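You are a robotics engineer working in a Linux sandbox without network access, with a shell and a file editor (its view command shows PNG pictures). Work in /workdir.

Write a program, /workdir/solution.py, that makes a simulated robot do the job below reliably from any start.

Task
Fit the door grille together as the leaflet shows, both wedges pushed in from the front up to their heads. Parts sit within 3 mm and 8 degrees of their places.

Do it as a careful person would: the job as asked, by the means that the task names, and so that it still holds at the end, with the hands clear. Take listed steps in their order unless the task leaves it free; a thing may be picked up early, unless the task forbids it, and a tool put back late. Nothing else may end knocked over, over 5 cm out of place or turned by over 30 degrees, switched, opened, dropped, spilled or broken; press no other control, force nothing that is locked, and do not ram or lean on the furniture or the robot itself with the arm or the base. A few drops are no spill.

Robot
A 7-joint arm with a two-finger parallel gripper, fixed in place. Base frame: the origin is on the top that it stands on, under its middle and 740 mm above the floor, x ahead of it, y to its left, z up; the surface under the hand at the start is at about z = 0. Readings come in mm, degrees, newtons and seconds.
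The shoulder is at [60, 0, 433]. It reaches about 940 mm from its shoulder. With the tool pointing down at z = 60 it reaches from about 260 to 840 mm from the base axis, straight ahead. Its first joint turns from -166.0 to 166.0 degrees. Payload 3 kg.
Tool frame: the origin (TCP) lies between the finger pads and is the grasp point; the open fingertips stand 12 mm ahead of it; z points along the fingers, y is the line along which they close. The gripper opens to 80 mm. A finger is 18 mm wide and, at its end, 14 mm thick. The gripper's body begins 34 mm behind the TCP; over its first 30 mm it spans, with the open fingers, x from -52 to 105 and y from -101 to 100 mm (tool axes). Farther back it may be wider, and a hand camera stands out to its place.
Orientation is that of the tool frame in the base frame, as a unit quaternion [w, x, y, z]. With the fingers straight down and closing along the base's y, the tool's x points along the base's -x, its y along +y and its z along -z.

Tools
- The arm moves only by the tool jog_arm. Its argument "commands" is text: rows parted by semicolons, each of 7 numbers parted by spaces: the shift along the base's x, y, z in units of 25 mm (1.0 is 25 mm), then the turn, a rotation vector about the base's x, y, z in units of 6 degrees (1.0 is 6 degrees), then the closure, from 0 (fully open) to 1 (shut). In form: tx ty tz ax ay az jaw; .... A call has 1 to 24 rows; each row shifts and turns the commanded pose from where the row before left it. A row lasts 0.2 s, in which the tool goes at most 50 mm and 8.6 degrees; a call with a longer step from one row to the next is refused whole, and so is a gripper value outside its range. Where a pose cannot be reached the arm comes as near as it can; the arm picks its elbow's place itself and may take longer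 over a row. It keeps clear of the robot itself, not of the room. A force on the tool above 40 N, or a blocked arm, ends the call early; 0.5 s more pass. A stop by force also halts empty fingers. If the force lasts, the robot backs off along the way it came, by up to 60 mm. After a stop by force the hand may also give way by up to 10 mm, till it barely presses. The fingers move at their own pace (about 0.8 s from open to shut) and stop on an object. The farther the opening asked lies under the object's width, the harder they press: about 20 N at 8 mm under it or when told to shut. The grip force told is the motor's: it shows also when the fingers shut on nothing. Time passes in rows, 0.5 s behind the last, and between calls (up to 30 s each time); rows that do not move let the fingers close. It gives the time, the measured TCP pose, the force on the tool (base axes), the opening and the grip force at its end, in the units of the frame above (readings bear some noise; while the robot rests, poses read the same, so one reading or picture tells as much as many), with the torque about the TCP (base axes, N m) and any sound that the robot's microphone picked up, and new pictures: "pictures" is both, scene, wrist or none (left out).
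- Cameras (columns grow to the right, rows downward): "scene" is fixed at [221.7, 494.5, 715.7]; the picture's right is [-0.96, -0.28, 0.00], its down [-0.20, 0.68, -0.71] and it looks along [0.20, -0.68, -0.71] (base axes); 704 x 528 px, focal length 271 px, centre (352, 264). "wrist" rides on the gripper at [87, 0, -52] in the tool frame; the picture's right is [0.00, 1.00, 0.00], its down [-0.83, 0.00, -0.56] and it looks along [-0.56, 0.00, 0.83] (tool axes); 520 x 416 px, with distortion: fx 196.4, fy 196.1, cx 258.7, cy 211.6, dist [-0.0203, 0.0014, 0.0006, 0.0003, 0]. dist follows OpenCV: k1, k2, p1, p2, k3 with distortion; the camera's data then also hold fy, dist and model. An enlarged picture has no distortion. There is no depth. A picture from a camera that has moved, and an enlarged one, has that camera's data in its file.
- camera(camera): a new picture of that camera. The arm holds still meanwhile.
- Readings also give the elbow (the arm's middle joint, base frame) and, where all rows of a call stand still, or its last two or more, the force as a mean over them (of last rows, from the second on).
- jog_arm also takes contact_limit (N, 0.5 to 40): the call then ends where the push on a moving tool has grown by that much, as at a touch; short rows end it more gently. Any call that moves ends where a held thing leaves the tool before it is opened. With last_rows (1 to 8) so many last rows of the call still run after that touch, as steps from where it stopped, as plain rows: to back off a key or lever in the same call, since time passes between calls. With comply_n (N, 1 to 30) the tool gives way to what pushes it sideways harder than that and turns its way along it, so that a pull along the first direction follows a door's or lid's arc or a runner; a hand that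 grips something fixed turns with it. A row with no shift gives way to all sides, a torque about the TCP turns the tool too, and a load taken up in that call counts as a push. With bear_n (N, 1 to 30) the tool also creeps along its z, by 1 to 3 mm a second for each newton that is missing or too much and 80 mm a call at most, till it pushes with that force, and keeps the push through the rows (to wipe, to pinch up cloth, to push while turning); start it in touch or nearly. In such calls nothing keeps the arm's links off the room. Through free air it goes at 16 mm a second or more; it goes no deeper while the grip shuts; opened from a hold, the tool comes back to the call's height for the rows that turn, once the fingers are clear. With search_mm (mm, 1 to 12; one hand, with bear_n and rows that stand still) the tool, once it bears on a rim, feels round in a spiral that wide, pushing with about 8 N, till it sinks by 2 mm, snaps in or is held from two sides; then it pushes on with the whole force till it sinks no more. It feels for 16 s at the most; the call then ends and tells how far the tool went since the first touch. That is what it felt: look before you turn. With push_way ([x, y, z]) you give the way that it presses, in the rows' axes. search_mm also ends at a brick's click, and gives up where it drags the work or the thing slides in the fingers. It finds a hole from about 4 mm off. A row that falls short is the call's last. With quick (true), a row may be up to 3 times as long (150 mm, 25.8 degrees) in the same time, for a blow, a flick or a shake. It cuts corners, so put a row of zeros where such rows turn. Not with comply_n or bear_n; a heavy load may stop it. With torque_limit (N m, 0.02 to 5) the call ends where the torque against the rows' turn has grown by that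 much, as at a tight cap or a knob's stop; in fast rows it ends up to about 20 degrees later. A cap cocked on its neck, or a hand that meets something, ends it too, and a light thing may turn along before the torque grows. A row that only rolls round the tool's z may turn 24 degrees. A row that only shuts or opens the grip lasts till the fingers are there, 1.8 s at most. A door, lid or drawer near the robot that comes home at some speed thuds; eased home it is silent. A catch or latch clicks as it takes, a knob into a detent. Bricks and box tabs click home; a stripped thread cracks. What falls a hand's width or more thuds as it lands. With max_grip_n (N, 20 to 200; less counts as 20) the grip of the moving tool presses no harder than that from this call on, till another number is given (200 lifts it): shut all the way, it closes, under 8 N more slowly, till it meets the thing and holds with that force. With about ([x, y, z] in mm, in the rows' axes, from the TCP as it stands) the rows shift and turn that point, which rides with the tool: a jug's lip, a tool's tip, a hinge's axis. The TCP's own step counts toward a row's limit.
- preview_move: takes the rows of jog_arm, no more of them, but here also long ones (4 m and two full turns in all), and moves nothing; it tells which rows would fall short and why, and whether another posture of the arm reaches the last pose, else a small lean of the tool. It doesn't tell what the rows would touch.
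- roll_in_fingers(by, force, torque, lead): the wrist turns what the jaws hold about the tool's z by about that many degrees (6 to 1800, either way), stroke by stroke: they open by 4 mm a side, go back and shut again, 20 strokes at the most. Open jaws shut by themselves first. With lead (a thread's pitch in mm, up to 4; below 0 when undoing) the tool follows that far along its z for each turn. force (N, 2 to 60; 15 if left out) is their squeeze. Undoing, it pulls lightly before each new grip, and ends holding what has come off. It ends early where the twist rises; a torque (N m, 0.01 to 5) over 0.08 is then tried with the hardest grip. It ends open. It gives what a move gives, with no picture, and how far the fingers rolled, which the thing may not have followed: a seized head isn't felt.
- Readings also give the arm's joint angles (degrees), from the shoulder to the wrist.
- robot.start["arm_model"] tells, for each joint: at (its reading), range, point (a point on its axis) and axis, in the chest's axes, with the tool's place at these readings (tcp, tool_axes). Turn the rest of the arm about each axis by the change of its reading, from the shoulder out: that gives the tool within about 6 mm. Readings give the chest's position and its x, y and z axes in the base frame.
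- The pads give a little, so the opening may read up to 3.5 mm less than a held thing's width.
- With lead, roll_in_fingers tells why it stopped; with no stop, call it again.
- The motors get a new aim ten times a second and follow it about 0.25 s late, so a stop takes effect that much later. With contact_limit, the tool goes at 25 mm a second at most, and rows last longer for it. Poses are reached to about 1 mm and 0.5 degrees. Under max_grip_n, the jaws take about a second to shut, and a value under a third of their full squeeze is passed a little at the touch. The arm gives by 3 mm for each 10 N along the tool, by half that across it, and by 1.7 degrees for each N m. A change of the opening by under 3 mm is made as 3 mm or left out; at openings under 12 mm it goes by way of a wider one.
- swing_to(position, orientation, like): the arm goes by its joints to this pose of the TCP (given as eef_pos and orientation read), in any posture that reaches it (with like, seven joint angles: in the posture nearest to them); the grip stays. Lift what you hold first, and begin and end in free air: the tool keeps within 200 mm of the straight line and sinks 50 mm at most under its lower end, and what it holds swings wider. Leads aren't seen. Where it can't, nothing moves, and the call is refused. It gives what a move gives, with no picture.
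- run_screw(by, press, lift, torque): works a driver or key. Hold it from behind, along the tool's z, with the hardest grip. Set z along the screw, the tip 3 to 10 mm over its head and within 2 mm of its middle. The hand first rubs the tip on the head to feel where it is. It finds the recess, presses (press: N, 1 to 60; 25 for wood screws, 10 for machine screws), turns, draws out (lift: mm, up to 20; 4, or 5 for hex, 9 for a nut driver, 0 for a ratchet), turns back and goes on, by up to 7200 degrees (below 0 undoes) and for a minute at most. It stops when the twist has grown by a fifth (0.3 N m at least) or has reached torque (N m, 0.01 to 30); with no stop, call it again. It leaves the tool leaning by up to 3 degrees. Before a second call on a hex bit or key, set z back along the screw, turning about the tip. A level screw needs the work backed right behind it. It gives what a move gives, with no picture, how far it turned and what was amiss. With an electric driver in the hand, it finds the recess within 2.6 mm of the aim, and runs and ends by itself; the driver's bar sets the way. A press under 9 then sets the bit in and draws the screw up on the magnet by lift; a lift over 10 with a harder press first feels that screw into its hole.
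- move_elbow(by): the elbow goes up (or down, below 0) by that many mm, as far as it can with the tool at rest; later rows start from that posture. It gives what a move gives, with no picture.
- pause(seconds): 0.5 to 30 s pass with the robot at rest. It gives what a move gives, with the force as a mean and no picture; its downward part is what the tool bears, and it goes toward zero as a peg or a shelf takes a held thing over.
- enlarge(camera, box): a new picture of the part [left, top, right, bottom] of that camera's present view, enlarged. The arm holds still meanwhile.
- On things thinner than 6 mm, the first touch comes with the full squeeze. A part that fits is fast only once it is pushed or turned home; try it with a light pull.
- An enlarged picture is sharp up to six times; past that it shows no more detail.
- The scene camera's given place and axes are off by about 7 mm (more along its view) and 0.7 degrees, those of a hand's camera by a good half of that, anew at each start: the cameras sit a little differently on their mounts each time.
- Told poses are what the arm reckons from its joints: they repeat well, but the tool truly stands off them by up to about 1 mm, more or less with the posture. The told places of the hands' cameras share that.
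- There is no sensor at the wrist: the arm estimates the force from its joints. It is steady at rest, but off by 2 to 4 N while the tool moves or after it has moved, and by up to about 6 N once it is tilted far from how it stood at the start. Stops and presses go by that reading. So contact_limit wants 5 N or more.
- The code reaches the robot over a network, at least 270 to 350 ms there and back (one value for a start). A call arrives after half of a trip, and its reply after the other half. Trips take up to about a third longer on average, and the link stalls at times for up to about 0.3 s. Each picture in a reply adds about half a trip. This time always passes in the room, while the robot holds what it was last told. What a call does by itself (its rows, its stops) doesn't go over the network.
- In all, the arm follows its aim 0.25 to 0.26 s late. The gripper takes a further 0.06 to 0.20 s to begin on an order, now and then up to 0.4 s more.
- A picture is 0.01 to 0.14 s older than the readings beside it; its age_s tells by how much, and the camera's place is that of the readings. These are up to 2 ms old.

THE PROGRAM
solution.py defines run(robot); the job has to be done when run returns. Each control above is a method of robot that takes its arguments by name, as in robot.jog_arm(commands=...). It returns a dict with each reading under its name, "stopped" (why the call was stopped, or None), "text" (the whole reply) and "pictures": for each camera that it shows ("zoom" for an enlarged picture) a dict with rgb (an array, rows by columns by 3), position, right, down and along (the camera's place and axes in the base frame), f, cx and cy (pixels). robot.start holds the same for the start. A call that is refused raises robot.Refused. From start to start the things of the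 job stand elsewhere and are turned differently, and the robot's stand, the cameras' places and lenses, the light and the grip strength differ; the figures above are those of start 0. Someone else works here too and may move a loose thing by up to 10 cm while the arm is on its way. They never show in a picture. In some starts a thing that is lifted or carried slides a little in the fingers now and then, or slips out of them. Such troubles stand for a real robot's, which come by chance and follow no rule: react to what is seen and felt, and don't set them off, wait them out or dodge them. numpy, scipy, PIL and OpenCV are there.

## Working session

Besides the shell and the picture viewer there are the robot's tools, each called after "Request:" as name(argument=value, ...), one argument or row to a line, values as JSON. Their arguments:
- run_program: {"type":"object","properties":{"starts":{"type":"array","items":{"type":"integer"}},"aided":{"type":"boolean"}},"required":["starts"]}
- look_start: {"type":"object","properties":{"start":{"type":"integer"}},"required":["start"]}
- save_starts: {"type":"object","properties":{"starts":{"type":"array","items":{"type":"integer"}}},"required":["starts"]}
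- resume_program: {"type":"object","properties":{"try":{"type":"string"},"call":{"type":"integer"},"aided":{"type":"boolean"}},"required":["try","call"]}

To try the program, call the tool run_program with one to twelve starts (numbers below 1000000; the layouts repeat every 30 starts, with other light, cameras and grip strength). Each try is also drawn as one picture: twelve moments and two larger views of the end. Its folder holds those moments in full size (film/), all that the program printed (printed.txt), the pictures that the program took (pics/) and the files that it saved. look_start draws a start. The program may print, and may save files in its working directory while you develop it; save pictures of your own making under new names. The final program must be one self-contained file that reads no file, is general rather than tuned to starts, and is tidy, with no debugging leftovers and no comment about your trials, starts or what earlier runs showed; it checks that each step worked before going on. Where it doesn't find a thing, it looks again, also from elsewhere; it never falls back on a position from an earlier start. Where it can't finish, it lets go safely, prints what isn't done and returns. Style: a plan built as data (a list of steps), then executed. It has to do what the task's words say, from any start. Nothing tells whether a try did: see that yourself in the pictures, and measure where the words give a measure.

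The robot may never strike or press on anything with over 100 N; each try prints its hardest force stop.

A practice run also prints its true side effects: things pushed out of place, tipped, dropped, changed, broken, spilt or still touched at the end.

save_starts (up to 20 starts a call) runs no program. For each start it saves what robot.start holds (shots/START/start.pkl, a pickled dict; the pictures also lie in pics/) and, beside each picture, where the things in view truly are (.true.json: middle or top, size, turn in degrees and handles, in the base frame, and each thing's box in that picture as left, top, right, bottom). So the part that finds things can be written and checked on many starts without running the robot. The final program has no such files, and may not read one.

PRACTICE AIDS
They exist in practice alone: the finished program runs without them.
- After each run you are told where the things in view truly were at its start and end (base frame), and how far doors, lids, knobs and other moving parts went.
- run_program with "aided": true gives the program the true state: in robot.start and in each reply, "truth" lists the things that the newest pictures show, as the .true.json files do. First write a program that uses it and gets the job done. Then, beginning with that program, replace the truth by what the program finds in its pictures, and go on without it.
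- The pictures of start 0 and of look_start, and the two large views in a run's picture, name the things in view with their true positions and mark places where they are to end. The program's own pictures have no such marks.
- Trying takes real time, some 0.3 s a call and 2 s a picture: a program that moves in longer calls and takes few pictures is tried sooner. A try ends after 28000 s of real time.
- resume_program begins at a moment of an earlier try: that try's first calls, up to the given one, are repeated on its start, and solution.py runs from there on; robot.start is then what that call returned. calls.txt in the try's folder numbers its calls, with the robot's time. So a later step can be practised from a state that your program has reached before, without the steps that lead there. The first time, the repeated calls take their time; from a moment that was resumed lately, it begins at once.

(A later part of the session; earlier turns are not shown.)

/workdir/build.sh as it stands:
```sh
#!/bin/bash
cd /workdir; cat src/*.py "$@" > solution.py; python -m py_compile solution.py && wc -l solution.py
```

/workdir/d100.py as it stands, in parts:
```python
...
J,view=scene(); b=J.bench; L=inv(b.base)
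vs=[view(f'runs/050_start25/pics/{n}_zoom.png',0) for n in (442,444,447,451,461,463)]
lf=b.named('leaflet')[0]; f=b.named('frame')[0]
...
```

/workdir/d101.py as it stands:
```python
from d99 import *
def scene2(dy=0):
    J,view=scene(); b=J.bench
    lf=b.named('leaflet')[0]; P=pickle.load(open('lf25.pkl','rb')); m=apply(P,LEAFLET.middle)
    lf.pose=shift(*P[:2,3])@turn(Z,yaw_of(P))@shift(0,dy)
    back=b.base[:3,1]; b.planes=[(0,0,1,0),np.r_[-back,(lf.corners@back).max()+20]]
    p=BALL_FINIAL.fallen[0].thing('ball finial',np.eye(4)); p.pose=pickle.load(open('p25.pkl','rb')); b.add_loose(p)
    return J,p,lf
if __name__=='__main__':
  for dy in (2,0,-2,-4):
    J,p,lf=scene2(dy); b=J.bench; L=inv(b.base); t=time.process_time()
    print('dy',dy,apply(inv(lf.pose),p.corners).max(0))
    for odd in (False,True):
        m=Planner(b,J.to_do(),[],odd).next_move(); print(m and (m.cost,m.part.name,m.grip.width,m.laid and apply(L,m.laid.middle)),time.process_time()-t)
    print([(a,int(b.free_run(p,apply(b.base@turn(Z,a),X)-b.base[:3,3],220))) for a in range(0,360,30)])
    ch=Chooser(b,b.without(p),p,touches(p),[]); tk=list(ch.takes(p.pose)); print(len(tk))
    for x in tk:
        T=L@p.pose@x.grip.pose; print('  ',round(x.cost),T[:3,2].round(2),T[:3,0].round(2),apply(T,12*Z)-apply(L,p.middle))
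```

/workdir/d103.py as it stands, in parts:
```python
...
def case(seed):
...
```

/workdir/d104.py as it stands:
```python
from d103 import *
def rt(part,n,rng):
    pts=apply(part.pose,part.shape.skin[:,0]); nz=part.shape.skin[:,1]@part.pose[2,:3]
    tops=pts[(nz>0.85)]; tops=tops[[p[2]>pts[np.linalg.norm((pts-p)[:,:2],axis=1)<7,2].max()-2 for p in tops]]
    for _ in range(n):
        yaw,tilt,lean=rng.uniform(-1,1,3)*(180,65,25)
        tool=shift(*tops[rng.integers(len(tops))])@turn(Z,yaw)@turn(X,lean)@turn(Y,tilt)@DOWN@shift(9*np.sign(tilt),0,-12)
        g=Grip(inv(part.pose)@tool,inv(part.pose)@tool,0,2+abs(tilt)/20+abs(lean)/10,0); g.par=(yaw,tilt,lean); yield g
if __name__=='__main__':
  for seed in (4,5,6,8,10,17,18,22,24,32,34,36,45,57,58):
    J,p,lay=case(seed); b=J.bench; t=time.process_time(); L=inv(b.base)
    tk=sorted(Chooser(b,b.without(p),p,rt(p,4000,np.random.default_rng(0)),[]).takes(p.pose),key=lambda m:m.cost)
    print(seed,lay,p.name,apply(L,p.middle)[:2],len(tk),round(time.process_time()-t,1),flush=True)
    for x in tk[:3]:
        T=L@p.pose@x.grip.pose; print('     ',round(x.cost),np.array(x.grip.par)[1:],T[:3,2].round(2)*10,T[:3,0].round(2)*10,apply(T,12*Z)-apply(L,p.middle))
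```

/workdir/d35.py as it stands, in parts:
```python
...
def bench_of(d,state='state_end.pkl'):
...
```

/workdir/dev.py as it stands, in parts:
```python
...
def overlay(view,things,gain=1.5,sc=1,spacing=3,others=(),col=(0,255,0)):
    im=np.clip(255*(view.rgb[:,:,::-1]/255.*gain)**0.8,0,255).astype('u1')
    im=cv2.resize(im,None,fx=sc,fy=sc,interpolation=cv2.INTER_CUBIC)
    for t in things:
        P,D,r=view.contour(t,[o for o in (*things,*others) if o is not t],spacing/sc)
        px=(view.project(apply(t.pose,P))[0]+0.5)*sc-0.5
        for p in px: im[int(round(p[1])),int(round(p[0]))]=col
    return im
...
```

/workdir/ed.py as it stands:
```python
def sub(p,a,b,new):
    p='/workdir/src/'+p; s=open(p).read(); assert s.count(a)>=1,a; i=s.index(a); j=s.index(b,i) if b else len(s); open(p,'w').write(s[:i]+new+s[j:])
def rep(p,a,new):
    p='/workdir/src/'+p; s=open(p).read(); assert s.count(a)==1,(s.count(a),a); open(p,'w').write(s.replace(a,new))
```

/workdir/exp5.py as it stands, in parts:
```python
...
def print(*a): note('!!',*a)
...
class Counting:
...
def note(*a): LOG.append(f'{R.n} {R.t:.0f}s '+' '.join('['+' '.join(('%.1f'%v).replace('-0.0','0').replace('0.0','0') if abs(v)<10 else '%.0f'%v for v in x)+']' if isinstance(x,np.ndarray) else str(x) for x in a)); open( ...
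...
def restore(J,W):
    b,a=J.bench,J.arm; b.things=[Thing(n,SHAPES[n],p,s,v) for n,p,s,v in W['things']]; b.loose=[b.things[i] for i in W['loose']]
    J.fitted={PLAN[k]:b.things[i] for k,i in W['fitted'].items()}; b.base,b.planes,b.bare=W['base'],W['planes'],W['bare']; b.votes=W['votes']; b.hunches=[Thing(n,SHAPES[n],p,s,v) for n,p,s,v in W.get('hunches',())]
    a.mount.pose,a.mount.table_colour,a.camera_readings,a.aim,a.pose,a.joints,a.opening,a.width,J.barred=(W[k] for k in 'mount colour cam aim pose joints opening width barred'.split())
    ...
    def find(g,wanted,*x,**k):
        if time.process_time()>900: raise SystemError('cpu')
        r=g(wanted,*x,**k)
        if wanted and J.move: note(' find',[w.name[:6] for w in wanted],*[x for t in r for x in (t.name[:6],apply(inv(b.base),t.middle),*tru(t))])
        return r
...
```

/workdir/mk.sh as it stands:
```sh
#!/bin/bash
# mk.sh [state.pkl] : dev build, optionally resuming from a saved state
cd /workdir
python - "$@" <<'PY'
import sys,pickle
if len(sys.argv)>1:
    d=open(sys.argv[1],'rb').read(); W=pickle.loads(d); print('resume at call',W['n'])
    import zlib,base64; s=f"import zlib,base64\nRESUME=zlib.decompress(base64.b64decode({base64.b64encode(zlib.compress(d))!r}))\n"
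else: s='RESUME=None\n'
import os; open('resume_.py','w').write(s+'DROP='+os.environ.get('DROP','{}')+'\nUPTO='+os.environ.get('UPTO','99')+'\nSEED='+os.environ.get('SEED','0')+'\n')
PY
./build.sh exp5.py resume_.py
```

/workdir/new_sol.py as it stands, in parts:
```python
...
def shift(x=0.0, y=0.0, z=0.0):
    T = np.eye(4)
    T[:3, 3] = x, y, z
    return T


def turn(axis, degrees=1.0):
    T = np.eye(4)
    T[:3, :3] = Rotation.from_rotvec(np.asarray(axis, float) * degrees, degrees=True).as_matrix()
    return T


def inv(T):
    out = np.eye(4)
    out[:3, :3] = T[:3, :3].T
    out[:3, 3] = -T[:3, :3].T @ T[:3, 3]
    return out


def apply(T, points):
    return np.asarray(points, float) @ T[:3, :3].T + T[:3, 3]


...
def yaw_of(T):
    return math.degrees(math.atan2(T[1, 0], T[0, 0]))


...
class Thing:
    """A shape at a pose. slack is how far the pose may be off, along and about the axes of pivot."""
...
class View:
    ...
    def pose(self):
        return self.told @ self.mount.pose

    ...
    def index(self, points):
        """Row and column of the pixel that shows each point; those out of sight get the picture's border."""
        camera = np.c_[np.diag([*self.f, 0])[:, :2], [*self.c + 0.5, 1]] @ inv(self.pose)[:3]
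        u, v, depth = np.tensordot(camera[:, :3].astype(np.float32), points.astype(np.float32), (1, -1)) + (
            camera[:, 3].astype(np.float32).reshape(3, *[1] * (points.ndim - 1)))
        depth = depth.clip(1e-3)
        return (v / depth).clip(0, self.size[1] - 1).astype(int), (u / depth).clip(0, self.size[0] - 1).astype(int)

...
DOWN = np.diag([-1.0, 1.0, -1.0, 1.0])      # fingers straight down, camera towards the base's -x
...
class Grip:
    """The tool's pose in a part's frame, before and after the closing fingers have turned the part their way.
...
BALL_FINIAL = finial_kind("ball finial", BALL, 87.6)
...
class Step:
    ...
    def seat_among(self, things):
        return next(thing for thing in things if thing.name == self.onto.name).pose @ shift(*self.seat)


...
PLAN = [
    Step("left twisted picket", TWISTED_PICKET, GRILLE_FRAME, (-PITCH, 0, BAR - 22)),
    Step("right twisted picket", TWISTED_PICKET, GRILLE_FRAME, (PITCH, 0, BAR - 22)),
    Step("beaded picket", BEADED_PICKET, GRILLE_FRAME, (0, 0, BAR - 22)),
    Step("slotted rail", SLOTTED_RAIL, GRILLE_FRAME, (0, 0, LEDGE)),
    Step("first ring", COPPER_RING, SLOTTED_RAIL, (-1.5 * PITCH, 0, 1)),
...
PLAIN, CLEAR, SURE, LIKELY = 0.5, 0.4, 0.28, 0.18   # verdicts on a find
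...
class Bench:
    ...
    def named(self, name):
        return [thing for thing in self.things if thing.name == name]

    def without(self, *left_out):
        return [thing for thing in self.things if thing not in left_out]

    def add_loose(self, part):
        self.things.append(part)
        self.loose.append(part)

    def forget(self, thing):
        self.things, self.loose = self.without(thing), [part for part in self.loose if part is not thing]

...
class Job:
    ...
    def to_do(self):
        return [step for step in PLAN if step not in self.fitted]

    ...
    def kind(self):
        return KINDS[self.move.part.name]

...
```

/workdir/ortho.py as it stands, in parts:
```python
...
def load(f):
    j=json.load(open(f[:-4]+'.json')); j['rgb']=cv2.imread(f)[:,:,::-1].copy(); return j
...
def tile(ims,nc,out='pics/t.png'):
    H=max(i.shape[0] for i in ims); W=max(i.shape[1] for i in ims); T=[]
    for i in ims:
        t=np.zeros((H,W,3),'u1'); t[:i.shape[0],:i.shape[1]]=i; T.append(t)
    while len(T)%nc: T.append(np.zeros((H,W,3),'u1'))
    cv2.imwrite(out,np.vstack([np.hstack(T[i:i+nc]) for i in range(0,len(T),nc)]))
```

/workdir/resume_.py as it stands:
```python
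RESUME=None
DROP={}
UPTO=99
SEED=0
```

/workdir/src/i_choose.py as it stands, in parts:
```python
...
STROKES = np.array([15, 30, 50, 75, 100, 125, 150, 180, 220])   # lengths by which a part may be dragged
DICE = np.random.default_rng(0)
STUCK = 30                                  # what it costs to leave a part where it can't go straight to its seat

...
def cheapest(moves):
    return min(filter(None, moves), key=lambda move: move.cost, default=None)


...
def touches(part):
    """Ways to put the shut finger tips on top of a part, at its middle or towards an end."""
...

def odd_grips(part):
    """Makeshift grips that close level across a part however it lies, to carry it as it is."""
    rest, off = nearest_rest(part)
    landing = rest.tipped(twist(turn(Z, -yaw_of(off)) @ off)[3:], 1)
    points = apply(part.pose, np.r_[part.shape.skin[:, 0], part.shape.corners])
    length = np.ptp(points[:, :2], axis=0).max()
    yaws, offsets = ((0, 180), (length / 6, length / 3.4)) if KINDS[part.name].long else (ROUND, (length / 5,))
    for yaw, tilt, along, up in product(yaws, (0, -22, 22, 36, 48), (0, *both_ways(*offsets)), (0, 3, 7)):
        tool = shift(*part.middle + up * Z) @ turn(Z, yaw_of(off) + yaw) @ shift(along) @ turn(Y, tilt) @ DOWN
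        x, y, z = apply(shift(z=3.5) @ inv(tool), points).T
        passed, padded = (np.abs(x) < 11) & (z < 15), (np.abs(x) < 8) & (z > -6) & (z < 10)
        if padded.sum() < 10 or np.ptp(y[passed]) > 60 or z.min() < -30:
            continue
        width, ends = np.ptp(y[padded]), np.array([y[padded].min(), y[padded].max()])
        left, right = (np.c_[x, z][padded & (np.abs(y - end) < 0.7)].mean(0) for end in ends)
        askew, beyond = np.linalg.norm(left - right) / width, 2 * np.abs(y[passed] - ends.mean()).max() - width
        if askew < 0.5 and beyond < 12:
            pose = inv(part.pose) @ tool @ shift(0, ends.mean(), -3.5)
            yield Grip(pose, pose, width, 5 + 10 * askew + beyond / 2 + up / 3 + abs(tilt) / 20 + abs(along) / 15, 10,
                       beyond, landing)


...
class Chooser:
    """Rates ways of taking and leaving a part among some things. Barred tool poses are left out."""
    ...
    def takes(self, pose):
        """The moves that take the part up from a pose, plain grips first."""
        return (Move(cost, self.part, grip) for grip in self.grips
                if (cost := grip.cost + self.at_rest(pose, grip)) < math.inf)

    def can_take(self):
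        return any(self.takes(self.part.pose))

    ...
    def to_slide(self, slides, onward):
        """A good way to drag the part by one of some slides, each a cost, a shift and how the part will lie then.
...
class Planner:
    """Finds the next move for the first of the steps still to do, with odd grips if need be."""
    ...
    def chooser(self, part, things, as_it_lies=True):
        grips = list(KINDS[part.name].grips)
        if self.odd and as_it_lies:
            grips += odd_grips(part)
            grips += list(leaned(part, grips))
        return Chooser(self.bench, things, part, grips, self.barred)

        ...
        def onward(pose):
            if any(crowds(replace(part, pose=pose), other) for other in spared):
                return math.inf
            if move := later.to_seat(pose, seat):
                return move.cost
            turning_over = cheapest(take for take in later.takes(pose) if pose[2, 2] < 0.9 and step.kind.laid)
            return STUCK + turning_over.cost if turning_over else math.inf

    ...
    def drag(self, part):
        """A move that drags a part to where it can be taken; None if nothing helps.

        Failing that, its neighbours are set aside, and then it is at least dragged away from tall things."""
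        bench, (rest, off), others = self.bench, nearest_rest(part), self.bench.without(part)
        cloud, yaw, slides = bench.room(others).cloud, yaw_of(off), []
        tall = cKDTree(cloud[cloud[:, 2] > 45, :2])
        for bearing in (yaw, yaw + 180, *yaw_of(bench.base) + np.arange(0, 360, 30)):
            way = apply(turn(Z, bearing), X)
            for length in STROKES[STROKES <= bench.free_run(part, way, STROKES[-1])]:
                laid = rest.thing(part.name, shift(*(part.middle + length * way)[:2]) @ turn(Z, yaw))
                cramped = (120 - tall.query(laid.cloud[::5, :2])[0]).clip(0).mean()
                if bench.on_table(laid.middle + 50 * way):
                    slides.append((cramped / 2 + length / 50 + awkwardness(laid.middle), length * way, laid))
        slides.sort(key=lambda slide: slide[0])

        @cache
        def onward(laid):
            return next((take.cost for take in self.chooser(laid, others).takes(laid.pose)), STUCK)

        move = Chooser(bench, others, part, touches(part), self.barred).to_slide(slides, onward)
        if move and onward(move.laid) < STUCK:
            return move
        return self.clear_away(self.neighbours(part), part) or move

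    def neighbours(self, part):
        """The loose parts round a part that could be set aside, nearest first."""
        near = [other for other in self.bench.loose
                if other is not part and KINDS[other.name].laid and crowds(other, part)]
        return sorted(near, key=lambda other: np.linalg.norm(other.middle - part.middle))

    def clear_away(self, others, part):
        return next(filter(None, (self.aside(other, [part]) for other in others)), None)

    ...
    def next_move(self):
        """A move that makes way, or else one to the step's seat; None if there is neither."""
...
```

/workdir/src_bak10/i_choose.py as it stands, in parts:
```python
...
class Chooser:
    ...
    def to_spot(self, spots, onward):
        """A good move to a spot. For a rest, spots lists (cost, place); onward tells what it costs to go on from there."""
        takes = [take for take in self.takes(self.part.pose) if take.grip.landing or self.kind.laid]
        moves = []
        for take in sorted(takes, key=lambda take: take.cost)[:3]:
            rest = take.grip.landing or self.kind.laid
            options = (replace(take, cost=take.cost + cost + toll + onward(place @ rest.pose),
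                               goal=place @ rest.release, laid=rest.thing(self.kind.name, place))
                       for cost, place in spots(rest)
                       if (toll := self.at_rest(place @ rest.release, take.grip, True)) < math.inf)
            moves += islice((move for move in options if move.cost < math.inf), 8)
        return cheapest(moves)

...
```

```bash
cd /workdir && export OMP_NUM_THREADS=1 OPENBLAS_NUM_THREADS=1 && cat exp5.py; diff -rq src src_bak17 && echo same; python - <<'E'
from ed import rep
rep('src/i_choose.py','''def odd_grips(part):''','''def odd_touches(part):
    """Random ways to put the shut finger tips on any high spot of a part, with the hand leaning to any side."""
    points = apply(part.pose, part.shape.skin[:, 0])
    level = points[part.shape.skin[:, 1] @ part.pose[2, :3] > 0.85]
    tops = [top for top in level if top[2] > points[np.linalg.norm((points - top)[:, :2], axis=1) < 7, 2].max() - 2]
    for top in islice(cycle(tops), TOUCHES):
        yaw, tilt, lean = DICE.uniform(-1, 1, 3) * (180, 60, 22)
        tool = shift(*top) @ turn(Z, yaw) @ turn(X, lean) @ turn(Y, tilt) @ DOWN @ shift(9 * np.sign(tilt), 0, -12)
        yield Grip(inv(part.pose) @ tool, inv(part.pose) @ tool, 0, 3 + abs(tilt) / 20 + abs(lean) / 5, 0)


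def odd_grips(part):''')
rep('src/i_choose.py','''DICE = np.random.default_rng(0)
''','''TOUCHES = 15000                             # random ways to touch a part that are tried where room is scarce
DICE = np.random.default_rng(0)
''')
rep('src/i_choose.py','''        move = Chooser(bench, others, part, touches(part), self.barred).to_slide(slides, onward)
        if move and onward(move.laid) < STUCK:
            return move
        return self.clear_away(self.neighbours(part), part) or move
''','''        moves = []
        for ways in (touches, odd_touches):
            moves.append(Chooser(bench, others, part, ways(part), self.barred).to_slide(slides, onward))
            if moves[-1] and onward(moves[-1].laid) < STUCK:
                return moves[-1]
        return self.clear_away(self.neighbours(part), part) or cheapest(moves)
''')
E
cat > d105.py <<'E'
from d104 import *
import d101
def sim(J,p,tag):
    b=J.bench; L=inv(b.base); t=time.process_time(); s=f'{tag} {p.name} {apply(L,p.middle)[:2]}'
    for k in range(4):
        P=Planner(b,J.to_do(),[],True)
        if P.chooser(p,b.things).can_take(): s+=' TAKE'; break
        m=P.drag(p)
        if not m: s+=' NONE'; break
        if m.grip.width: s+=' aside'; b.forget(m.part); b.add_loose(m.laid); continue
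        b.forget(p); p=m.laid; b.add_loose(p); s+=f' -> {apply(L,p.middle)[:2]} ({m.cost:.0f})'
    print(s,round(time.process_time()-t),flush=True)
if __name__=='__main__':
  for a in sys.argv[1:]:
    if a[0]=='s': J,p,lf=d101.scene2(float(a[1:]))
    else: J,p,lay=case(int(a))
    sim(J,p,a)
E
timeout 560 python d105.py s-2 s-4 5 6 8 10 22 24 34 36 57 58 18 17
```

```text
# ---- dev wrapper ----
import pickle,time,os,traceback,resource
np.set_printoptions(precision=1,suppress=True,linewidth=200)
LOG=[]; SHOTS=[]; TRUTH=[]; print0=print
def print(*a): note('!!',*a)
def flat(t):
    if isinstance(t,dict): return [t] if 'name' in t else [x for v in t.values() for x in flat(v)]
    return [x for v in t for x in flat(v)] if isinstance(t,(list,tuple)) else []
class Counting:
    def __init__(s,r,n=0): s.r=r; s.start=r.start; s.Refused=r.Refused; s.n=n; s.t=0; s.last=None
    def __getattr__(s,k):
        def call(**kw):
            s.n+=1
            try: rep=getattr(s.r,k)(**kw)
            except s.Refused as e: note('REFUSED',k,str(e)[:150]); raise
            s.t=rep.get('time_s',s.t); s.last=rep
            if rep.get('truth'): TRUTH[:]=flat(rep['truth'])
            if rep.get('stopped'): note('  stop:',str(rep['stopped'])[11:75],np.array(rep['ft_force']))
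            if k=='preview_move' and 'fall short' in rep['text']: note('  preview:',rep['text'][:160])
            return rep
        return call
def note(*a): LOG.append(f'{R.n} {R.t:.0f}s '+' '.join('['+' '.join(('%.1f'%v).replace('-0.0','0').replace('0.0','0') if abs(v)<10 else '%.0f'%v for v in x)+']' if isinstance(x,np.ndarray) else str(x) for x in a)); open('log.txt','a').write(LOG[-1]+'\n')
def draw(view,things,tag):
    im=np.clip(255*(view.rgb[:,:,::-1]/255.*1.2)**0.8,0,255).astype('u1').copy()
    for t,col in zip(things,((0,255,0),(255,0,255),(0,255,255))):
        P,D,r=view.contour(t,[o for o in things if o is not t],4)
        for p in view.project(apply(t.pose,P))[0]: im[int(round(p[1])),int(round(p[0]))]=col
    cv2.putText(im,tag,(5,18),0,0.55,(0,255,255),1); cv2.imwrite(f'o{R.n:03d}_{len(SHOTS):03d}.jpg',im); SHOTS.append(1)
SHAPES={k.name:k.shape for k in (*KINDS.values(),GRILLE_FRAME,LEAFLET_STAND,*HOLDERS)}; SHAPES['stand']=STAND
def save(J,name):
    b,a=J.bench,J.arm
    pickle.dump(dict(start=J.start0,n=R.n,things=[(t.name,t.pose,t.slack,t.pivot) for t in b.things],loose=[b.things.index(t) for t in b.loose],
        fitted={PLAN.index(s):b.things.index(t) for s,t in J.fitted.items()},base=b.base,planes=b.planes,bare=b.bare,votes=b.votes,mount=a.mount.pose,colour=a.mount.table_colour,
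        cam=a.camera_readings,aim=a.aim,pose=a.pose,joints=a.joints,opening=a.opening,width=a.width,barred=J.barred,hunches=[(t.name,t.pose,t.slack,t.pivot) for t in b.hunches],truth=list(TRUTH)),open(name,'wb'))
def restore(J,W):
    b,a=J.bench,J.arm; b.things=[Thing(n,SHAPES[n],p,s,v) for n,p,s,v in W['things']]; b.loose=[b.things[i] for i in W['loose']]
    J.fitted={PLAN[k]:b.things[i] for k,i in W['fitted'].items()}; b.base,b.planes,b.bare=W['base'],W['planes'],W['bare']; b.votes=W['votes']; b.hunches=[Thing(n,SHAPES[n],p,s,v) for n,p,s,v in W.get('hunches',())]
    a.mount.pose,a.mount.table_colour,a.camera_readings,a.aim,a.pose,a.joints,a.opening,a.width,J.barred=(W[k] for k in 'mount colour cam aim pose joints opening width barred'.split())
def instrument(J):
    b,a=J.bench,J.arm; V=[]; globals()['Bench']=lambda arm:(b.__init__(arm),b)[1]
    def wrap(o,name,f):
        g=getattr(o,name); setattr(o,name,lambda *x,**k:f(g,*x,**k))
    def view(g,*x):
        v=g(*x); V.append(v); del V[:-2]; VIEWS.append((R.n,a.pose,a.width,a.joints)); return v
    def confirm(g,part):
        p=part.pose; V.clear(); LAST[0]=None; ex=b.examine; b.examine=lambda q:None
        try: r=g(part)
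        finally: b.examine=ex
        note(' confirm',part.name,r,'%.2f'%LAST[1],twist(inv(p)@LAST[0].pose),*tru(LAST[0]))
        for v in V: draw(v,[LAST[0]],'confirm')
        if not r: b.examine(part)
        return r
    def feel(g,base,in_base):
        p=base.pose; ln=a.line
        def line(*x,**k):
            r=ln(*x,**k); note('  touch',twist(inv(p@in_base)@J.carried.pose),'F',a.force); return r
        a.line=line
        try: g(base,in_base)
        finally: a.line=ln
        note(' feel',twist(inv(p)@base.pose))
        if DROP.get('off'): base.pose=base.pose@untwist(np.array([0,DROP['off'][0],0,0,0,DROP['off'][1]])); DROP['off']=0
    wrap(J,'feel_for_middle',feel)
    def take(g,m):
        note('TAKE',m.part.name,m.part.middle.round(),'cost %.1f tilt %.0f'%(m.cost,angle((m.part.pose@m.grip.pose)[:3,2],-Z)),'makeshift'*bool(m.grip.landing),*(('to',m.goal[:2,3]) if m.laid else ())); g(m); note(' width',a.width)
    def drag(g,m):
        L=inv(b.base); tool=L@m.part.pose@m.grip.pose
        note('DRAG',m.part.name,apply(L,m.part.middle),'to',apply(L,m.laid.middle),'tool',tool[:3,3],tool[:3,2],'cost %.0f'%m.cost); g(m)
    def wipe(g,way,f):
        p=a.pose; g(way,f); note(' wiped',(inv(b.base)@p)[:3,3],(inv(b.base)@a.pose)[:3,3],'F',a.force)
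    wrap(J,'drag',drag); wrap(a,'wipe',wipe)
    def tru(p):
        c=[t for t in TRUTH if t['name']==p.name]
        if not c: return ()
        t=min(c,key=lambda t:np.linalg.norm(t['centre']-p.middle)); return ('TRUE',t['centre']-p.middle,'tilt %d/%d'%(t['tilt'],angle(p.pose[:3,2],Z)))
    def settle_(t,*x,**k):
        r=settle0(t,*x,**k); LAST[:]=[t,r]; return r
    settle0=settle; LAST=[None,0]; globals()['settle']=settle_
    def sight(g,base=None):
        V.clear(); n=0; h=b.held; before=h.pose; LAST[0]=None
        try: return g(base)
        finally:
            part=replace(h,pose=a.pose@h.pose); G=b.named(base.name)[0].pose if base else None
            free=twist(inv(a.pose@before@h.pivot)@LAST[0].pose@h.pivot)[[0,2,4]] if LAST[0] else '-'
            note(' sight %.2f'%(verdict(part,V[n:],b.things) or 0),'free %.2f'%LAST[1],free,'hand',twist(inv(h.pivot)@J.move.grip.settled@h.pose@h.pivot)[[0,1,2,4]],*(('base',twist(inv(G)@base.pose)[[0,1,5]]) if base else ()),*tru(part))
            for v in V[n:]: draw(v,[part]+([base] if base else []),'sight')
    def press(g,step,base,in_base):
        try: g(step,base,in_base)
        finally:
            if b.held: note(' pressed',twist(inv(base.pose@in_base)@J.carried.pose),'F',a.force)
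    def look_over(g,step,views,play):
        r=g(step,views,play); p=J.fitted[step]; note(' look_over',step.what[:14],r and twist(inv(p.pose)@r.pose)[:3],'%.2f'%(verdict(p,views,b.without(p)) or 0),*tru(p))
        for v in views: draw(v,[p],'over')
        return r
    wrap(J,'press_home',press); wrap(J,'look_over',look_over)
    def complete(g,step):
        if not b.held or a.width<6: save(J,f'state{R.n:03d}.pkl')
        if time.process_time()>900: raise SystemError('cpu')
        if len(J.fitted)>=UPTO: raise SystemError('enough')
        note('STEP',step.what,'cpu',round(time.process_time())); return g(step)
    def find(g,wanted,*x,**k):
        if time.process_time()>900: raise SystemError('cpu')
        r=g(wanted,*x,**k)
        if wanted and J.move: note(' find',[w.name[:6] for w in wanted],*[x for t in r for x in (t.name[:6],apply(inv(b.base),t.middle),*tru(t))])
        return r
    def examine(g,part):
        n=len(b.phantoms); g(part); p=part if len(b.phantoms)>n else b.things[-1]
        note(' examine',part.name,'PHANTOM' if p is part else '%.2f'%(verdict(p,V,b.without(p)) or 0),apply(inv(b.base),p.middle),*tru(p))
        for v in V: draw(v,[p],'examine')
    rng=np.random.default_rng(int(abs(a.pose[:3,3].sum())*10)+R.n+SEED); dropped=Counter()
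    FUSE=[None]
    def grasp(g,part):
        g(part); FUSE[0]=None
        if rng.random()<DROP.get(part.name,DROP.get('all',0))*0.3**dropped[len(J.fitted)]: FUSE[0]=int(rng.integers(4,34))+4*('picket' in part.name)
    def lose(go_on):
        FUSE[0]=None; dropped[len(J.fitted)]+=1; note('INJECT',b.held.name,apply(inv(b.base),a.pose[:3,3])); a.opening=a.width+14
        with suppress(Slip): go_on()
        a.aim=a.pose; a.jaws(0); raise Slip()
    def jog(g,steps,**o):
        if FUSE[0] is None or not b.held or a.opening>0: return g(steps,**o)
        k=FUSE[0]; FUSE[0]-=len(steps)
        if k>=len(steps): return g(steps,**o)
        FUSE[0]=None
        if k and not g(steps[:k],**o): return False
        lose(lambda:g((list(steps[k:k+2])+[np.zeros(6)]*2)[:3]))
    def swing(g,last):
        if FUSE[0] is None or not b.held or a.opening>0: return g(last)
        k=FUSE[0]/14; FUSE[0]-=14
        if k>=1: return g(last)
        FUSE[0]=None; first=a.joints; k=min(max(k,0.03),0.95); g(first+k*(last-first))
        nxt=a.chain.forward(first+min(1,k+20/np.abs(last-first).max())*(last-first))[0]
        lose(lambda:a.line(nxt,pace=30))
    def disarm(g,*x): FUSE[0]=None; return g(*x)
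    wrap(J,'grasp',grasp); wrap(a,'jog',jog); wrap(J,'let_go',disarm); wrap(J,'feel_for_middle',disarm)
    def sort_out(g,wanted):
        L=inv(b.base); show=lambda:[x for t in b.loose if 'picket' in t.name for x in (t.name[:6],apply(L,t.middle))]
        note('sort before',*show()); V.clear(); g(wanted)
        note('sort after',*show()); P=[t for t in b.loose if 'picket' in t.name]
        for v in V: draw(v,P,'sort')
        for t in P: note(' scores',*['%.2f'%settle(Thing('',s,t.pose,t.slack,t.pivot),V,b.without(t),3) for s in (TWISTED,BEADED)])
    wrap(b,'sort_out',sort_out)
    wrap(b,'examine',examine); wrap(a,'swing',swing)
    wrap(a,'view',view); wrap(b,'confirm',confirm); wrap(J,'take',take); wrap(J,'sight',sight); wrap(J,'advance',complete); wrap(b,'find',find)
def run(robot):
    global R,VIEWS; VIEWS=[]
    W=pickle.loads(RESUME) if RESUME else None
    R=Counting(robot,W['n'] if W else 0)
    if W: R.start=W['start']
    J=Job(R); J.start0={k:v for k,v in R.start.items() if k!='truth'}
    if W: restore(J,W); J.explore=lambda *a:None
    instrument(J)
    try: J.run()
    except Exception as e: note('EXC',repr(e)); print0(LOG[-1]); open('log.txt','a').write(traceback.format_exc())
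    save(J,'state_end.pkl'); pickle.dump(VIEWS,open('views.pkl','wb'))
    print0(sum('!!' in l for l in LOG),'setbacks',len(J.fitted),'fitted; t',R.t,'cpu',round(time.process_time()),'MB',resource.getrusage(0).ru_maxrss//1024)
same
s-2 ball finial [-103.6  142.6] NONE 3
s-4 ball finial [-103.6  142.6] NONE 3
5 copper ring [ 56.4 133. ] NONE 1
6 brass wedge [-139.7   95.2] NONE 3
8 copper ring [ 10.  136.1] NONE 1
10 copper ring [-111.5  139.6] NONE 1
22 copper ring [171.5 160.9] NONE 1
24 bud finial [ 73.6 152.7] NONE 3
34 ball finial [-44.9 134.5] NONE 4
36 bud finial [-11.  155.1] NONE 3
57 ball finial [ 76.  144.3] NONE 3
58 brass wedge [-204.9  108.9] -> [-204.9   78.9] (43) TAKE 8
18 ball finial [-21.3 108.2] NONE 4
17 copper ring [84.6 89.9] NONE 1
Traceback (most recent call last):
  File "<stdin>", line 2, in <module>
  File "/workdir/ed.py", line 4, in rep
    p='/workdir/src/'+p; s=open(p).read(); assert s.count(a)==1,(s.count(a),a); open(p,'w').write(s.replace(a,new))
                           ~~~~^^^
FileNotFoundError: [Errno 2] No such file or directory: '/workdir/src/src/i_choose.py'
```

```bash
cd /workdir && export OMP_NUM_THREADS=1 OPENBLAS_NUM_THREADS=1 && python - <<'E'
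from ed import rep
rep('i_choose.py','''def odd_grips(part):''','''def odd_touches(part):
    """Random ways to put the shut finger tips on any high spot of a part, with the hand leaning to any side."""
    points = apply(part.pose, part.shape.skin[:, 0])
    level = points[part.shape.skin[:, 1] @ part.pose[2, :3] > 0.85]
    tops = [top for top in level if top[2] > points[np.linalg.norm((points - top)[:, :2], axis=1) < 7, 2].max() - 2]
    for top in islice(cycle(tops), TOUCHES):
        yaw, tilt, lean = DICE.uniform(-1, 1, 3) * (180, 60, 22)
        tool = shift(*top) @ turn(Z, yaw) @ turn(X, lean) @ turn(Y, tilt) @ DOWN @ shift(9 * np.sign(tilt), 0, -12)
        yield Grip(inv(part.pose) @ tool, inv(part.pose) @ tool, 0, 3 + abs(tilt) / 20 + abs(lean) / 5, 0)


def odd_grips(part):''')
rep('i_choose.py','''DICE = np.random.default_rng(0)
''','''TOUCHES = 15000                             # random ways to touch a part that are tried where room is scarce
DICE = np.random.default_rng(0)
''')
rep('i_choose.py','''        move = Chooser(bench, others, part, touches(part), self.barred).to_slide(slides, onward)
        if move and onward(move.laid) < STUCK:
            return move
        return self.clear_away(self.neighbours(part), part) or move
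''','''        moves = []
        for ways in (touches, odd_touches):
            moves.append(Chooser(bench, others, part, ways(part), self.barred).to_slide(slides, onward))
            if moves[-1] and onward(moves[-1].laid) < STUCK:
                return moves[-1]
        return self.clear_away(self.neighbours(part), part) or cheapest(moves)
''')
E
timeout 560 python d105.py s-2 s-4 5 6 8 10 22 24 34 36 57 58 18 17
```

```text
s-2 ball finial [-103.6  142.6] -> [-211.7   80.2] (36) TAKE 20
s-4 ball finial [-103.6  142.6] -> [-211.7   80.2] (46) TAKE 19
5 copper ring [ 56.4 133. ] -> [ 69.4 125.5] (75) -> [84.4 99.5] (68) -> [134.4  99.5] (59) -> [149.4  99.5] (55) 50
6 brass wedge [-139.7   95.2] -> [-264.7   95.2] (54) TAKE 21
8 copper ring [ 10.  136.1] -> [190.  136.1] (64) -> [190.  106.1] (44) -> [ 190.  -113.9] (17) TAKE 55
10 copper ring [-111.5  139.6] -> [-219.7   77.1] (43) TAKE 11
22 copper ring [171.5 160.9] -> [279.8  98.4] (15) TAKE 10
24 bud finial [ 73.6 152.7] -> [214.1 100.1] (21) TAKE 18
34 ball finial [-44.9 134.5] -> [175.3 134.3] (37) TAKE 29
36 bud finial [-11.  155.1] -> [ 32.6 130.4] (48) TAKE 25
57 ball finial [ 76.  144.3] -> [ 83.3 131.3] (58) TAKE 29
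58 brass wedge [-204.9  108.9] -> [-204.9   78.9] (43) TAKE 8
18 ball finial [-21.3 108.2] -> [-28.8  95. ] (81) TAKE 18
17 copper ring [84.6 89.9] NONE 5
```

```bash
cd /workdir && UPTO=0 ./mk.sh
```

```text
2606 solution.py
```

Request:
run_program(
  starts=[25],
)

```text
start 25: the program ran to its end; ended at 134 s after 52 calls; force stops 0; side effects: none; picture: runs/051_start25/film.png
truly, at the start (base frame, mm): twisted picket middle [513.0, -640.0, 95.0], turned 135.0 degrees; ball finial middle [278.0, -486.0, 21.0], turned -3.0 degrees; beaded picket middle [435.0, -562.0, 95.0], turned 135.0 degrees; bud finial middle [343.0, -355.0, 22.0], turned 46.0 degrees; twisted picket middle [474.0, -601.0, 95.0], turned 135.0 degrees; ball finial middle [206.0, -397.0, 21.0], turned 37.0 degrees; copper ring middle [608.0, -509.0, 29.0], turned 135.0 degrees; copper ring middle [566.0, -551.0, 29.0], turned 135.0 degrees; copper ring middle [552.0, -452.0, 29.0], turned 135.0 degrees; copper ring middle [509.0, -495.0, 29.0], turned 135.0 degrees; slotted rail middle [375.0, -325.0, 16.0], turned 135.0 degrees; cap rail middle [408.0, -257.0, 16.0], turned 135.0 degrees; brass wedge middle [268.0, -60.0, 10.0], turned 130.0 degrees; brass wedge middle [166.0, -168.0, 10.0], turned 119.0 degrees; leaflet middle [117.0, -566.0, 133.0], turned 141.0 degrees
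truly, at the end (base frame, mm): twisted picket middle [513.0, -640.0, 95.0], turned 135.0 degrees; ball finial middle [278.0, -486.0, 21.0], turned -3.0 degrees; beaded picket middle [435.0, -562.0, 95.0], turned 135.0 degrees; bud finial middle [343.0, -355.0, 22.0], turned 46.0 degrees; twisted picket middle [474.0, -601.0, 95.0], turned 135.0 degrees; ball finial middle [206.0, -397.0, 21.0], turned 37.0 degrees; copper ring middle [608.0, -509.0, 29.0], turned 135.0 degrees; copper ring middle [566.0, -551.0, 29.0], turned 135.0 degrees; copper ring middle [552.0, -452.0, 29.0], turned 135.0 degrees; copper ring middle [509.0, -495.0, 29.0], turned 135.0 degrees; slotted rail middle [375.0, -325.0, 16.0], turned 135.0 degrees; cap rail middle [408.0, -257.0, 16.0], turned 135.0 degrees; brass wedge middle [268.0, -60.0, 10.0], turned 130.0 degrees; brass wedge middle [166.0, -168.0, 10.0], turned 119.0 degrees; leaflet middle [117.0, -566.0, 133.0], turned 141.0 degrees
52 133s EXC SystemError('enough')
0 setbacks 0 fitted; t 132.9 cpu 54 MB 324
```

```bash
cd /workdir && export OMP_NUM_THREADS=1 OPENBLAS_NUM_THREADS=1 && ls runs/051_start25 && cat > d106.py <<'E'
from d104 import *
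W=pickle.load(open('runs/051_start25/state_end.pkl','rb'))
J,fs,view=bench_of('runs/051_start25'); b=J.bench
for p in list(b.loose):
    if p.name!='bud finial': b.forget(p)
for s in PLAN[:12]:
    J.fitted[s]=Thing(s.kind.name,s.kind.shape,s.seat_among(b.things)); b.things.append(J.fitted[s])
W.update(n=394,things=[(t.name,t.pose,t.slack,t.pivot) for t in b.things],loose=[b.things.index(t) for t in b.loose],fitted={PLAN.index(s):b.things.index(t) for s,t in J.fitted.items()},opening=0.0,fresh=True)
pickle.dump(W,open('st25.pkl','wb'))
lf=b.named('leaflet')[0]; print(lf.pose[:3,3],yaw_of(lf.pose),b.base[:3,3],yaw_of(b.base),[t.name for t in b.things])
vs=[view(f'runs/050_start25/pics/{n}_zoom.png',0) for n in (442,444,447,451,461,463)]
for v in vs: v.scenery=list(b.things)
p=b.find([BALL_FINIAL],vs[2:4],np.array([267,-546,0.]),35,LIKELY,True)[0]
print(p.middle,apply(inv(lf.pose),p.corners).max(0))
tile([overlay(v,[p,lf,b.named('frame')[0]],1.1) for v in vs],3)
P=Planner(b,J.to_do(),[],True); L=inv(b.base)
print('v1 touches',len(list(Chooser(b,b.without(p),p,touches(p),[]).takes(p.pose))))
t=time.process_time(); m=P.next_move(); print(m and (m.cost,m.grip.width,apply(L,p.middle),apply(L,m.laid.middle),(L@p.pose@m.grip.pose)[:3]*(10,10,10,1)),time.process_time()-t)
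E
python d106.py
python - <<'E'
s=open('/workdir/exp5.py').read()
a="    if W: restore(J,W); J.explore=lambda *a:None\n"
if "fresh" not in s:
    s=s.replace(a,a+"    if W and W.get('fresh'): J.arm.note(dict(robot.start,stopped=None)); J.arm.aim=J.arm.pose\n")
    open('/workdir/exp5.py','w').write(s)
E
sed -n 385,400p runs/050_start25/calls.txt; wc -l runs/050_start25/calls.txt; head -3 runs/050_start25/calls.txt
```

```text
calls.txt
film
film.png
log.txt
o046_000.jpg
o046_001.jpg
o052_002.jpg
o052_003.jpg
pics
printed.txt
solution.py
state052.pkl
state_end.pkl
views.pkl
[ 118.5 -565.     0. ] 140.83675405110986 [ 294.7 -370.4   -0. ] 134.95553033920413 ['stand', 'frame', 'leaflet', 'bud finial', 'picket rack', 'ring tray', 'rail rest', 'twisted picket', 'twisted picket', 'beaded picket', 'slotted rail', 'copper ring', 'copper ring', 'copper ring', 'copper ring', 'cap rail', 'brass wedge', 'brass wedge', 'ball finial']
[ 268.3 -545.    10.4] [-84.2 -93.5  21.7]
v1 touches 0
(np.float64(32.4262076443119), 0, array([-104.9,  142. ,   10.4]), array([-213. ,   79.6,   10.4]), array([[   1. ,   -9.5,    2.8, -117.5],
       [  -9.9,   -1.3,   -0.9,  127.8],
       [   1.2,   -2.7,   -9.6,   31.5]])) 25.797433563
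385 786.6 s swing_to
386 791.2 s jog_arm
387 791.6 s enlarge
388 792.3 s preview_move
389 794.9 s jog_arm
390 797.8 s jog_arm
391 799.2 s jog_arm
392 800.4 s jog_arm
393 803.5 s jog_arm
394 805.8 s pause
395 812.8 s swing_to
396 814.0 s jog_arm
397 814.3 s enlarge
398 820.8 s swing_to
399 821.1 s enlarge
400 827.2 s swing_to
447 runs/050_start25/calls.txt
1 3.0 s swing_to
2 3.4 s camera
3 10.6 s swing_to
```

View /workdir/pics/t.png

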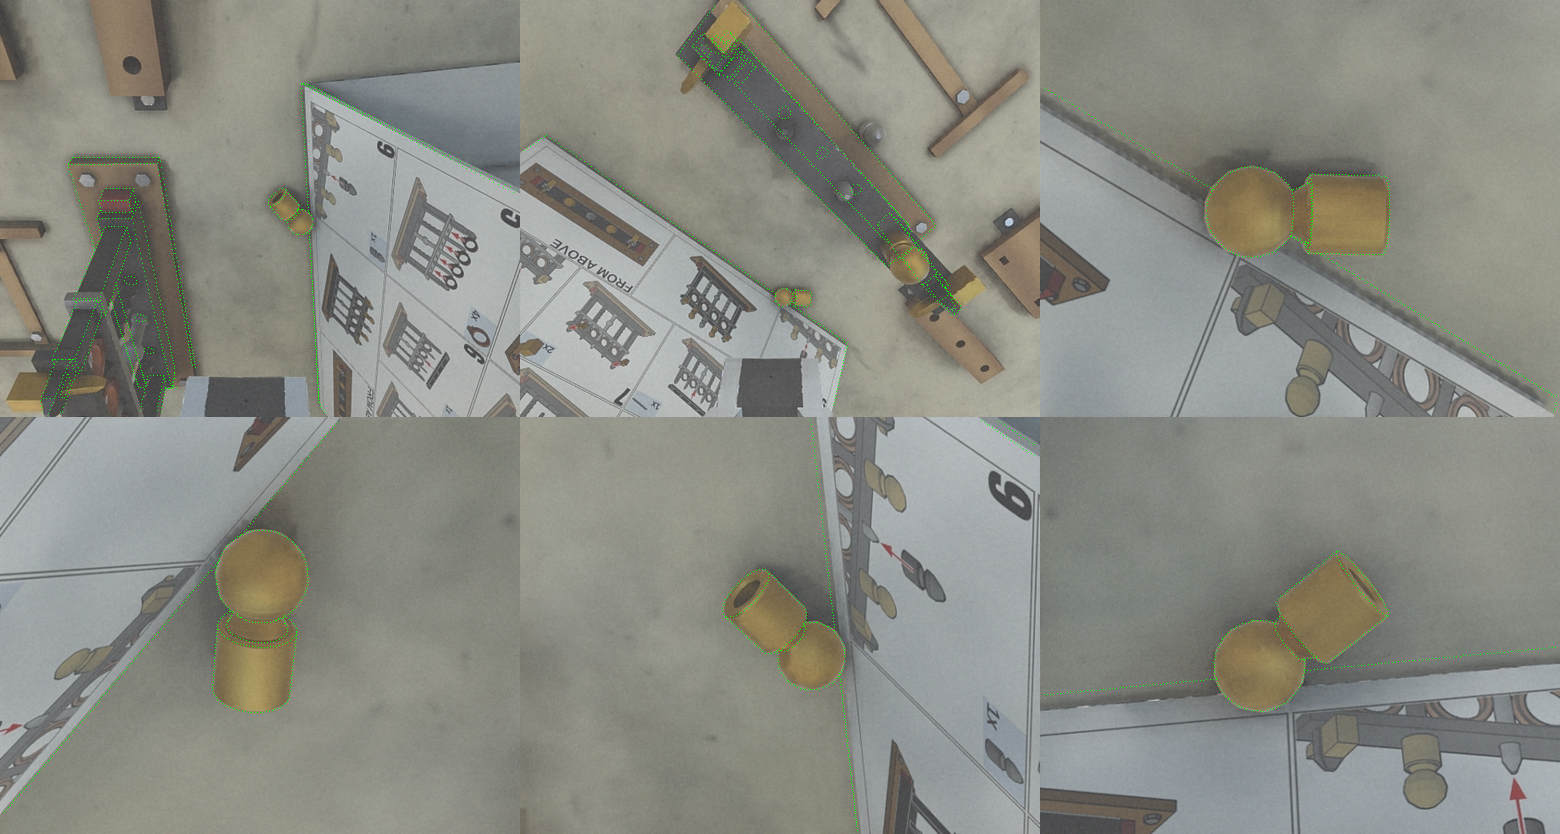

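```bash
cd /workdir && ./mk.sh st25.pkl
```

```text
resume at call 394
2608 solution.py
```

Request:
resume_program(
  try="050_start25",
  call=394,
)

```text
start 25: the program ran to its end; ended at 1144 s after 144 calls; force stops 0; side effects: none; picture: runs/052_start25/film.png
truly, at the start (base frame, mm): twisted picket middle [513.0, -640.0, 95.0], turned 135.0 degrees; ball finial middle [278.0, -486.0, 21.0], turned -3.0 degrees; beaded picket middle [435.0, -562.0, 95.0], turned 135.0 degrees; bud finial middle [343.0, -355.0, 22.0], turned 46.0 degrees; twisted picket middle [474.0, -601.0, 95.0], turned 135.0 degrees; ball finial middle [206.0, -397.0, 21.0], turned 37.0 degrees; copper ring middle [608.0, -509.0, 29.0], turned 135.0 degrees; copper ring middle [566.0, -551.0, 29.0], turned 135.0 degrees; copper ring middle [552.0, -452.0, 29.0], turned 135.0 degrees; copper ring middle [509.0, -495.0, 29.0], turned 135.0 degrees; slotted rail middle [375.0, -325.0, 16.0], turned 135.0 degrees; cap rail middle [408.0, -257.0, 16.0], turned 135.0 degrees; brass wedge middle [268.0, -60.0, 10.0], turned 130.0 degrees; brass wedge middle [166.0, -168.0, 10.0], turned 119.0 degrees; leaflet middle [117.0, -566.0, 133.0], turned 141.0 degrees
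truly, at the end (base frame, mm): twisted picket middle [258.0, -336.0, 99.0], turned 135.0 degrees; ball finial middle [259.0, -335.0, 190.0], turned 119.0 degrees; beaded picket middle [294.0, -371.0, 99.0], turned 136.0 degrees; bud finial middle [295.0, -369.0, 191.0], turned -28.0 degrees; twisted picket middle [329.0, -406.0, 99.0], turned 135.0 degrees; ball finial middle [330.0, -407.0, 190.0], turned 8.0 degrees; copper ring middle [241.0, -318.0, 137.0], turned 135.0 degrees; copper ring middle [346.0, -424.0, 137.0], turned 135.0 degrees; copper ring middle [311.0, -389.0, 137.0], turned 135.0 degrees; copper ring middle [276.0, -354.0, 137.0], turned 135.0 degrees; slotted rail middle [294.0, -371.0, 118.0], turned 135.0 degrees; cap rail middle [294.0, -371.0, 165.0], turned 135.0 degrees; brass wedge middle [366.0, -443.0, 179.0], turned 135.0 degrees; brass wedge middle [222.0, -299.0, 179.0], turned 135.0 degrees; leaflet middle [116.0, -567.0, 133.0], turned 141.0 degrees
2 setbacks 14 fitted; t 1143.8 cpu 85 MB 235
```

```bash
cd /workdir && cut -c1-190 runs/052_start25/log.txt
```

```text
394 0s STEP right ball finial cpu 1
403 827s  examine ball finial PHANTOM [32 -132 16]
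413 855s  examine ball finial 0.82 [-105 142 10]
413 855s DRAG ball finial [-105 142 10] to [-213 80 10] tool [-115 130 32] [0 -0.2 -1.0] cost 30
416 885s  confirm ball finial True 0.82 [0.3 0.6 0.5 1.0 -0.9 -0.2]
418 892s   stop: row 11: the force on the tool changed by as much as was asked; t [0.2 0.3 1.0]
419 898s  wiped [-115 132 33] [-223 72 33] F [-4.5 1.9 11]
427 909s  find ['ball f'] ball f [-211 80 10]
427 909s  examine ball finial 0.80 [-211 80 10]
427 909s STEP right ball finial cpu 47
427 909s TAKE ball finial [387 -576 10] cost 15.9 tilt 22 makeshift to [544 -369]
432 934s  confirm ball finial True 0.81 [-0.2 0.1 0.3 -0.2 0.6 -0.1]
437 944s  width 43.3
441 959s   stop: ing left the tool; the commanded pose is now the measured one [-0.9 0.9 -0.3]
441 959s !! right ball finial: it has left the fingers
441 959s STEP right ball finial cpu 64
446 972s  find ['ball f'] ball f [-147 -126 10]
451 990s  find ['ball f'] ball f [-147 -123 10]
451 990s  examine ball finial 0.82 [-147 -123 10]
451 990s TAKE ball finial [486 -388 10] cost 8.8 tilt 11 
454 997s  confirm ball finial True 0.78 [0.5 0.3 0.1 0.5 -1.4 -0.1]
459 1006s  width 17.8
466 1026s  sight 0.60 free 0.60 [2.2 -2.2 0.3] hand [2.2 0.1 -2.2 0.3] base [0.1 0.6 0.2]
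469 1030s  sight 0.53 free 0.62 [1.3 -0.9 0.9] hand [2.7 0.1 -2.2 0.5] base [-0.3 -1.8 0.1]
471 1034s   stop: row 5: the force on the tool changed by as much as was asked; th [0.6 0.9 1.6]
473 1035s  sight 0.53 free 0.62 [0.8 -1.0 0.8] hand [2.7 0 -2.2 0.6] base [0.1 -1.6 0.1]
474 1038s   stop: row 4: the force on the tool changed by as much as was asked; th [0.2 0.8 2.1]
476 1039s  sight 0.54 free 0.61 [0.8 -1.0 0.8] hand [2.7 0 -2.2 0.7] base [-0.2 -1.9 0.1]
477 1042s   stop: row 5: the force on the tool changed by as much as was asked; th [0.9 0.5 0.9]
479 1042s  sight 0.53 free 0.59 [0.9 -1.0 0.7] hand [2.7 0 -2.2 0.8] base [-0.2 -1.6 -0.1]
480 1045s   stop: row 5: the force on the tool changed by as much as was asked; th [1.5 0 0]
482 1046s  sight 0.55 free 0.62 [0.8 -1.0 0.7] hand [2.7 0 -2.2 0.9] base [0 -1.3 -0.1]
483 1049s   stop: row 5: the force on the tool changed by as much as was asked; th [0.1 -0.3 0.5]
485 1050s  sight 0.56 free 0.62 [0.9 -1.0 0.7] hand [2.7 0 -2.2 1.0] base [0 -1.3 0]
486 1053s   stop: row 5: the force on the tool changed by as much as was asked; th [-0.3 0.8 0.2]
488 1054s  sight 0.56 free 0.62 [0.8 -0.9 0.6] hand [2.7 0 -2.2 1.0] base [0 -1.5 0]
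489 1056s   stop: row 5: the force on the tool changed by as much as was asked; th [-0.8 0.3 0.8]
491 1057s  sight 0.55 free 0.61 [0.8 -0.9 0.6] hand [2.7 0 -2.2 1.1] base [-0.1 -1.5 0]
492 1062s   stop: row 14: the force on the tool changed by as much as was asked; t [-0.7 -1.7 2.1]
492 1062s  pressed [4.1 -1.2 2.5 -0.1 -0.1 -0.3] F [-0.7 -1.7 2.1]
495 1066s  look_over right ball fin [-0.5 -0.5 -0.9] 0.64
495 1066s STEP bud finial cpu 77
495 1066s TAKE bud finial [345 -354 22] cost 10.4 tilt 56 makeshift to [455 -230]
498 1075s  confirm bud finial True 0.54 [0.1 0.8 0 0 0 0]
503 1085s  width 17.6
510 1097s  confirm bud finial True 0.52 [0.5 -1.0 0 0.1 0 0]
510 1097s STEP bud finial cpu 80
510 1097s TAKE bud finial [456 -231 22] cost 0.3 tilt 0 
514 1104s  confirm bud finial True 0.55 [-0.1 -0.2 0 0.1 0 0]
519 1113s  width 18.5
524 1120s  sight 0.79 free 0.80 [-0.1 -0.6 -0.4] hand [-0.8 0.1 0 -0.2] base [0.3 -0.8 0.1]
527 1123s  sight 0.73 free 0.75 [0.3 -0.3 -0.4] hand [-1.0 0 0 -0.3] base [0.5 -1.5 0.1]
529 1129s   stop: row 14: the force on the tool changed by as much as was asked; t [-2.1 -3.2 0]
529 1129s  pressed [-1.8 1.1 -0.3 0.2 0.3 0.2] F [-2.1 -3.2 0]
532 1132s  look_over bud finial [-1.4 0.7 -0.1] 0.33
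536 1140s  look_over cap rail [-0.7 0.2 2.0] 0.25
536 1140s  look_over left wedge [0 2.6 -0.4] 0.19
536 1140s  look_over right wedge [-0.3 2.1 -0.9] 0.34
536 1140s  look_over left ball fini [-0.3 -0.1 3.9] 0.23
538 1144s  look_over left ball fini [-1.0 2.4 0.5] 0.35
538 1144s  look_over right ball fin [1.8 -0.2 -0.1] 0.27
538 1144s  look_over bud finial [-1.1 0.6 -0.3] 0.43
538 1144s !! The grille is together.
```

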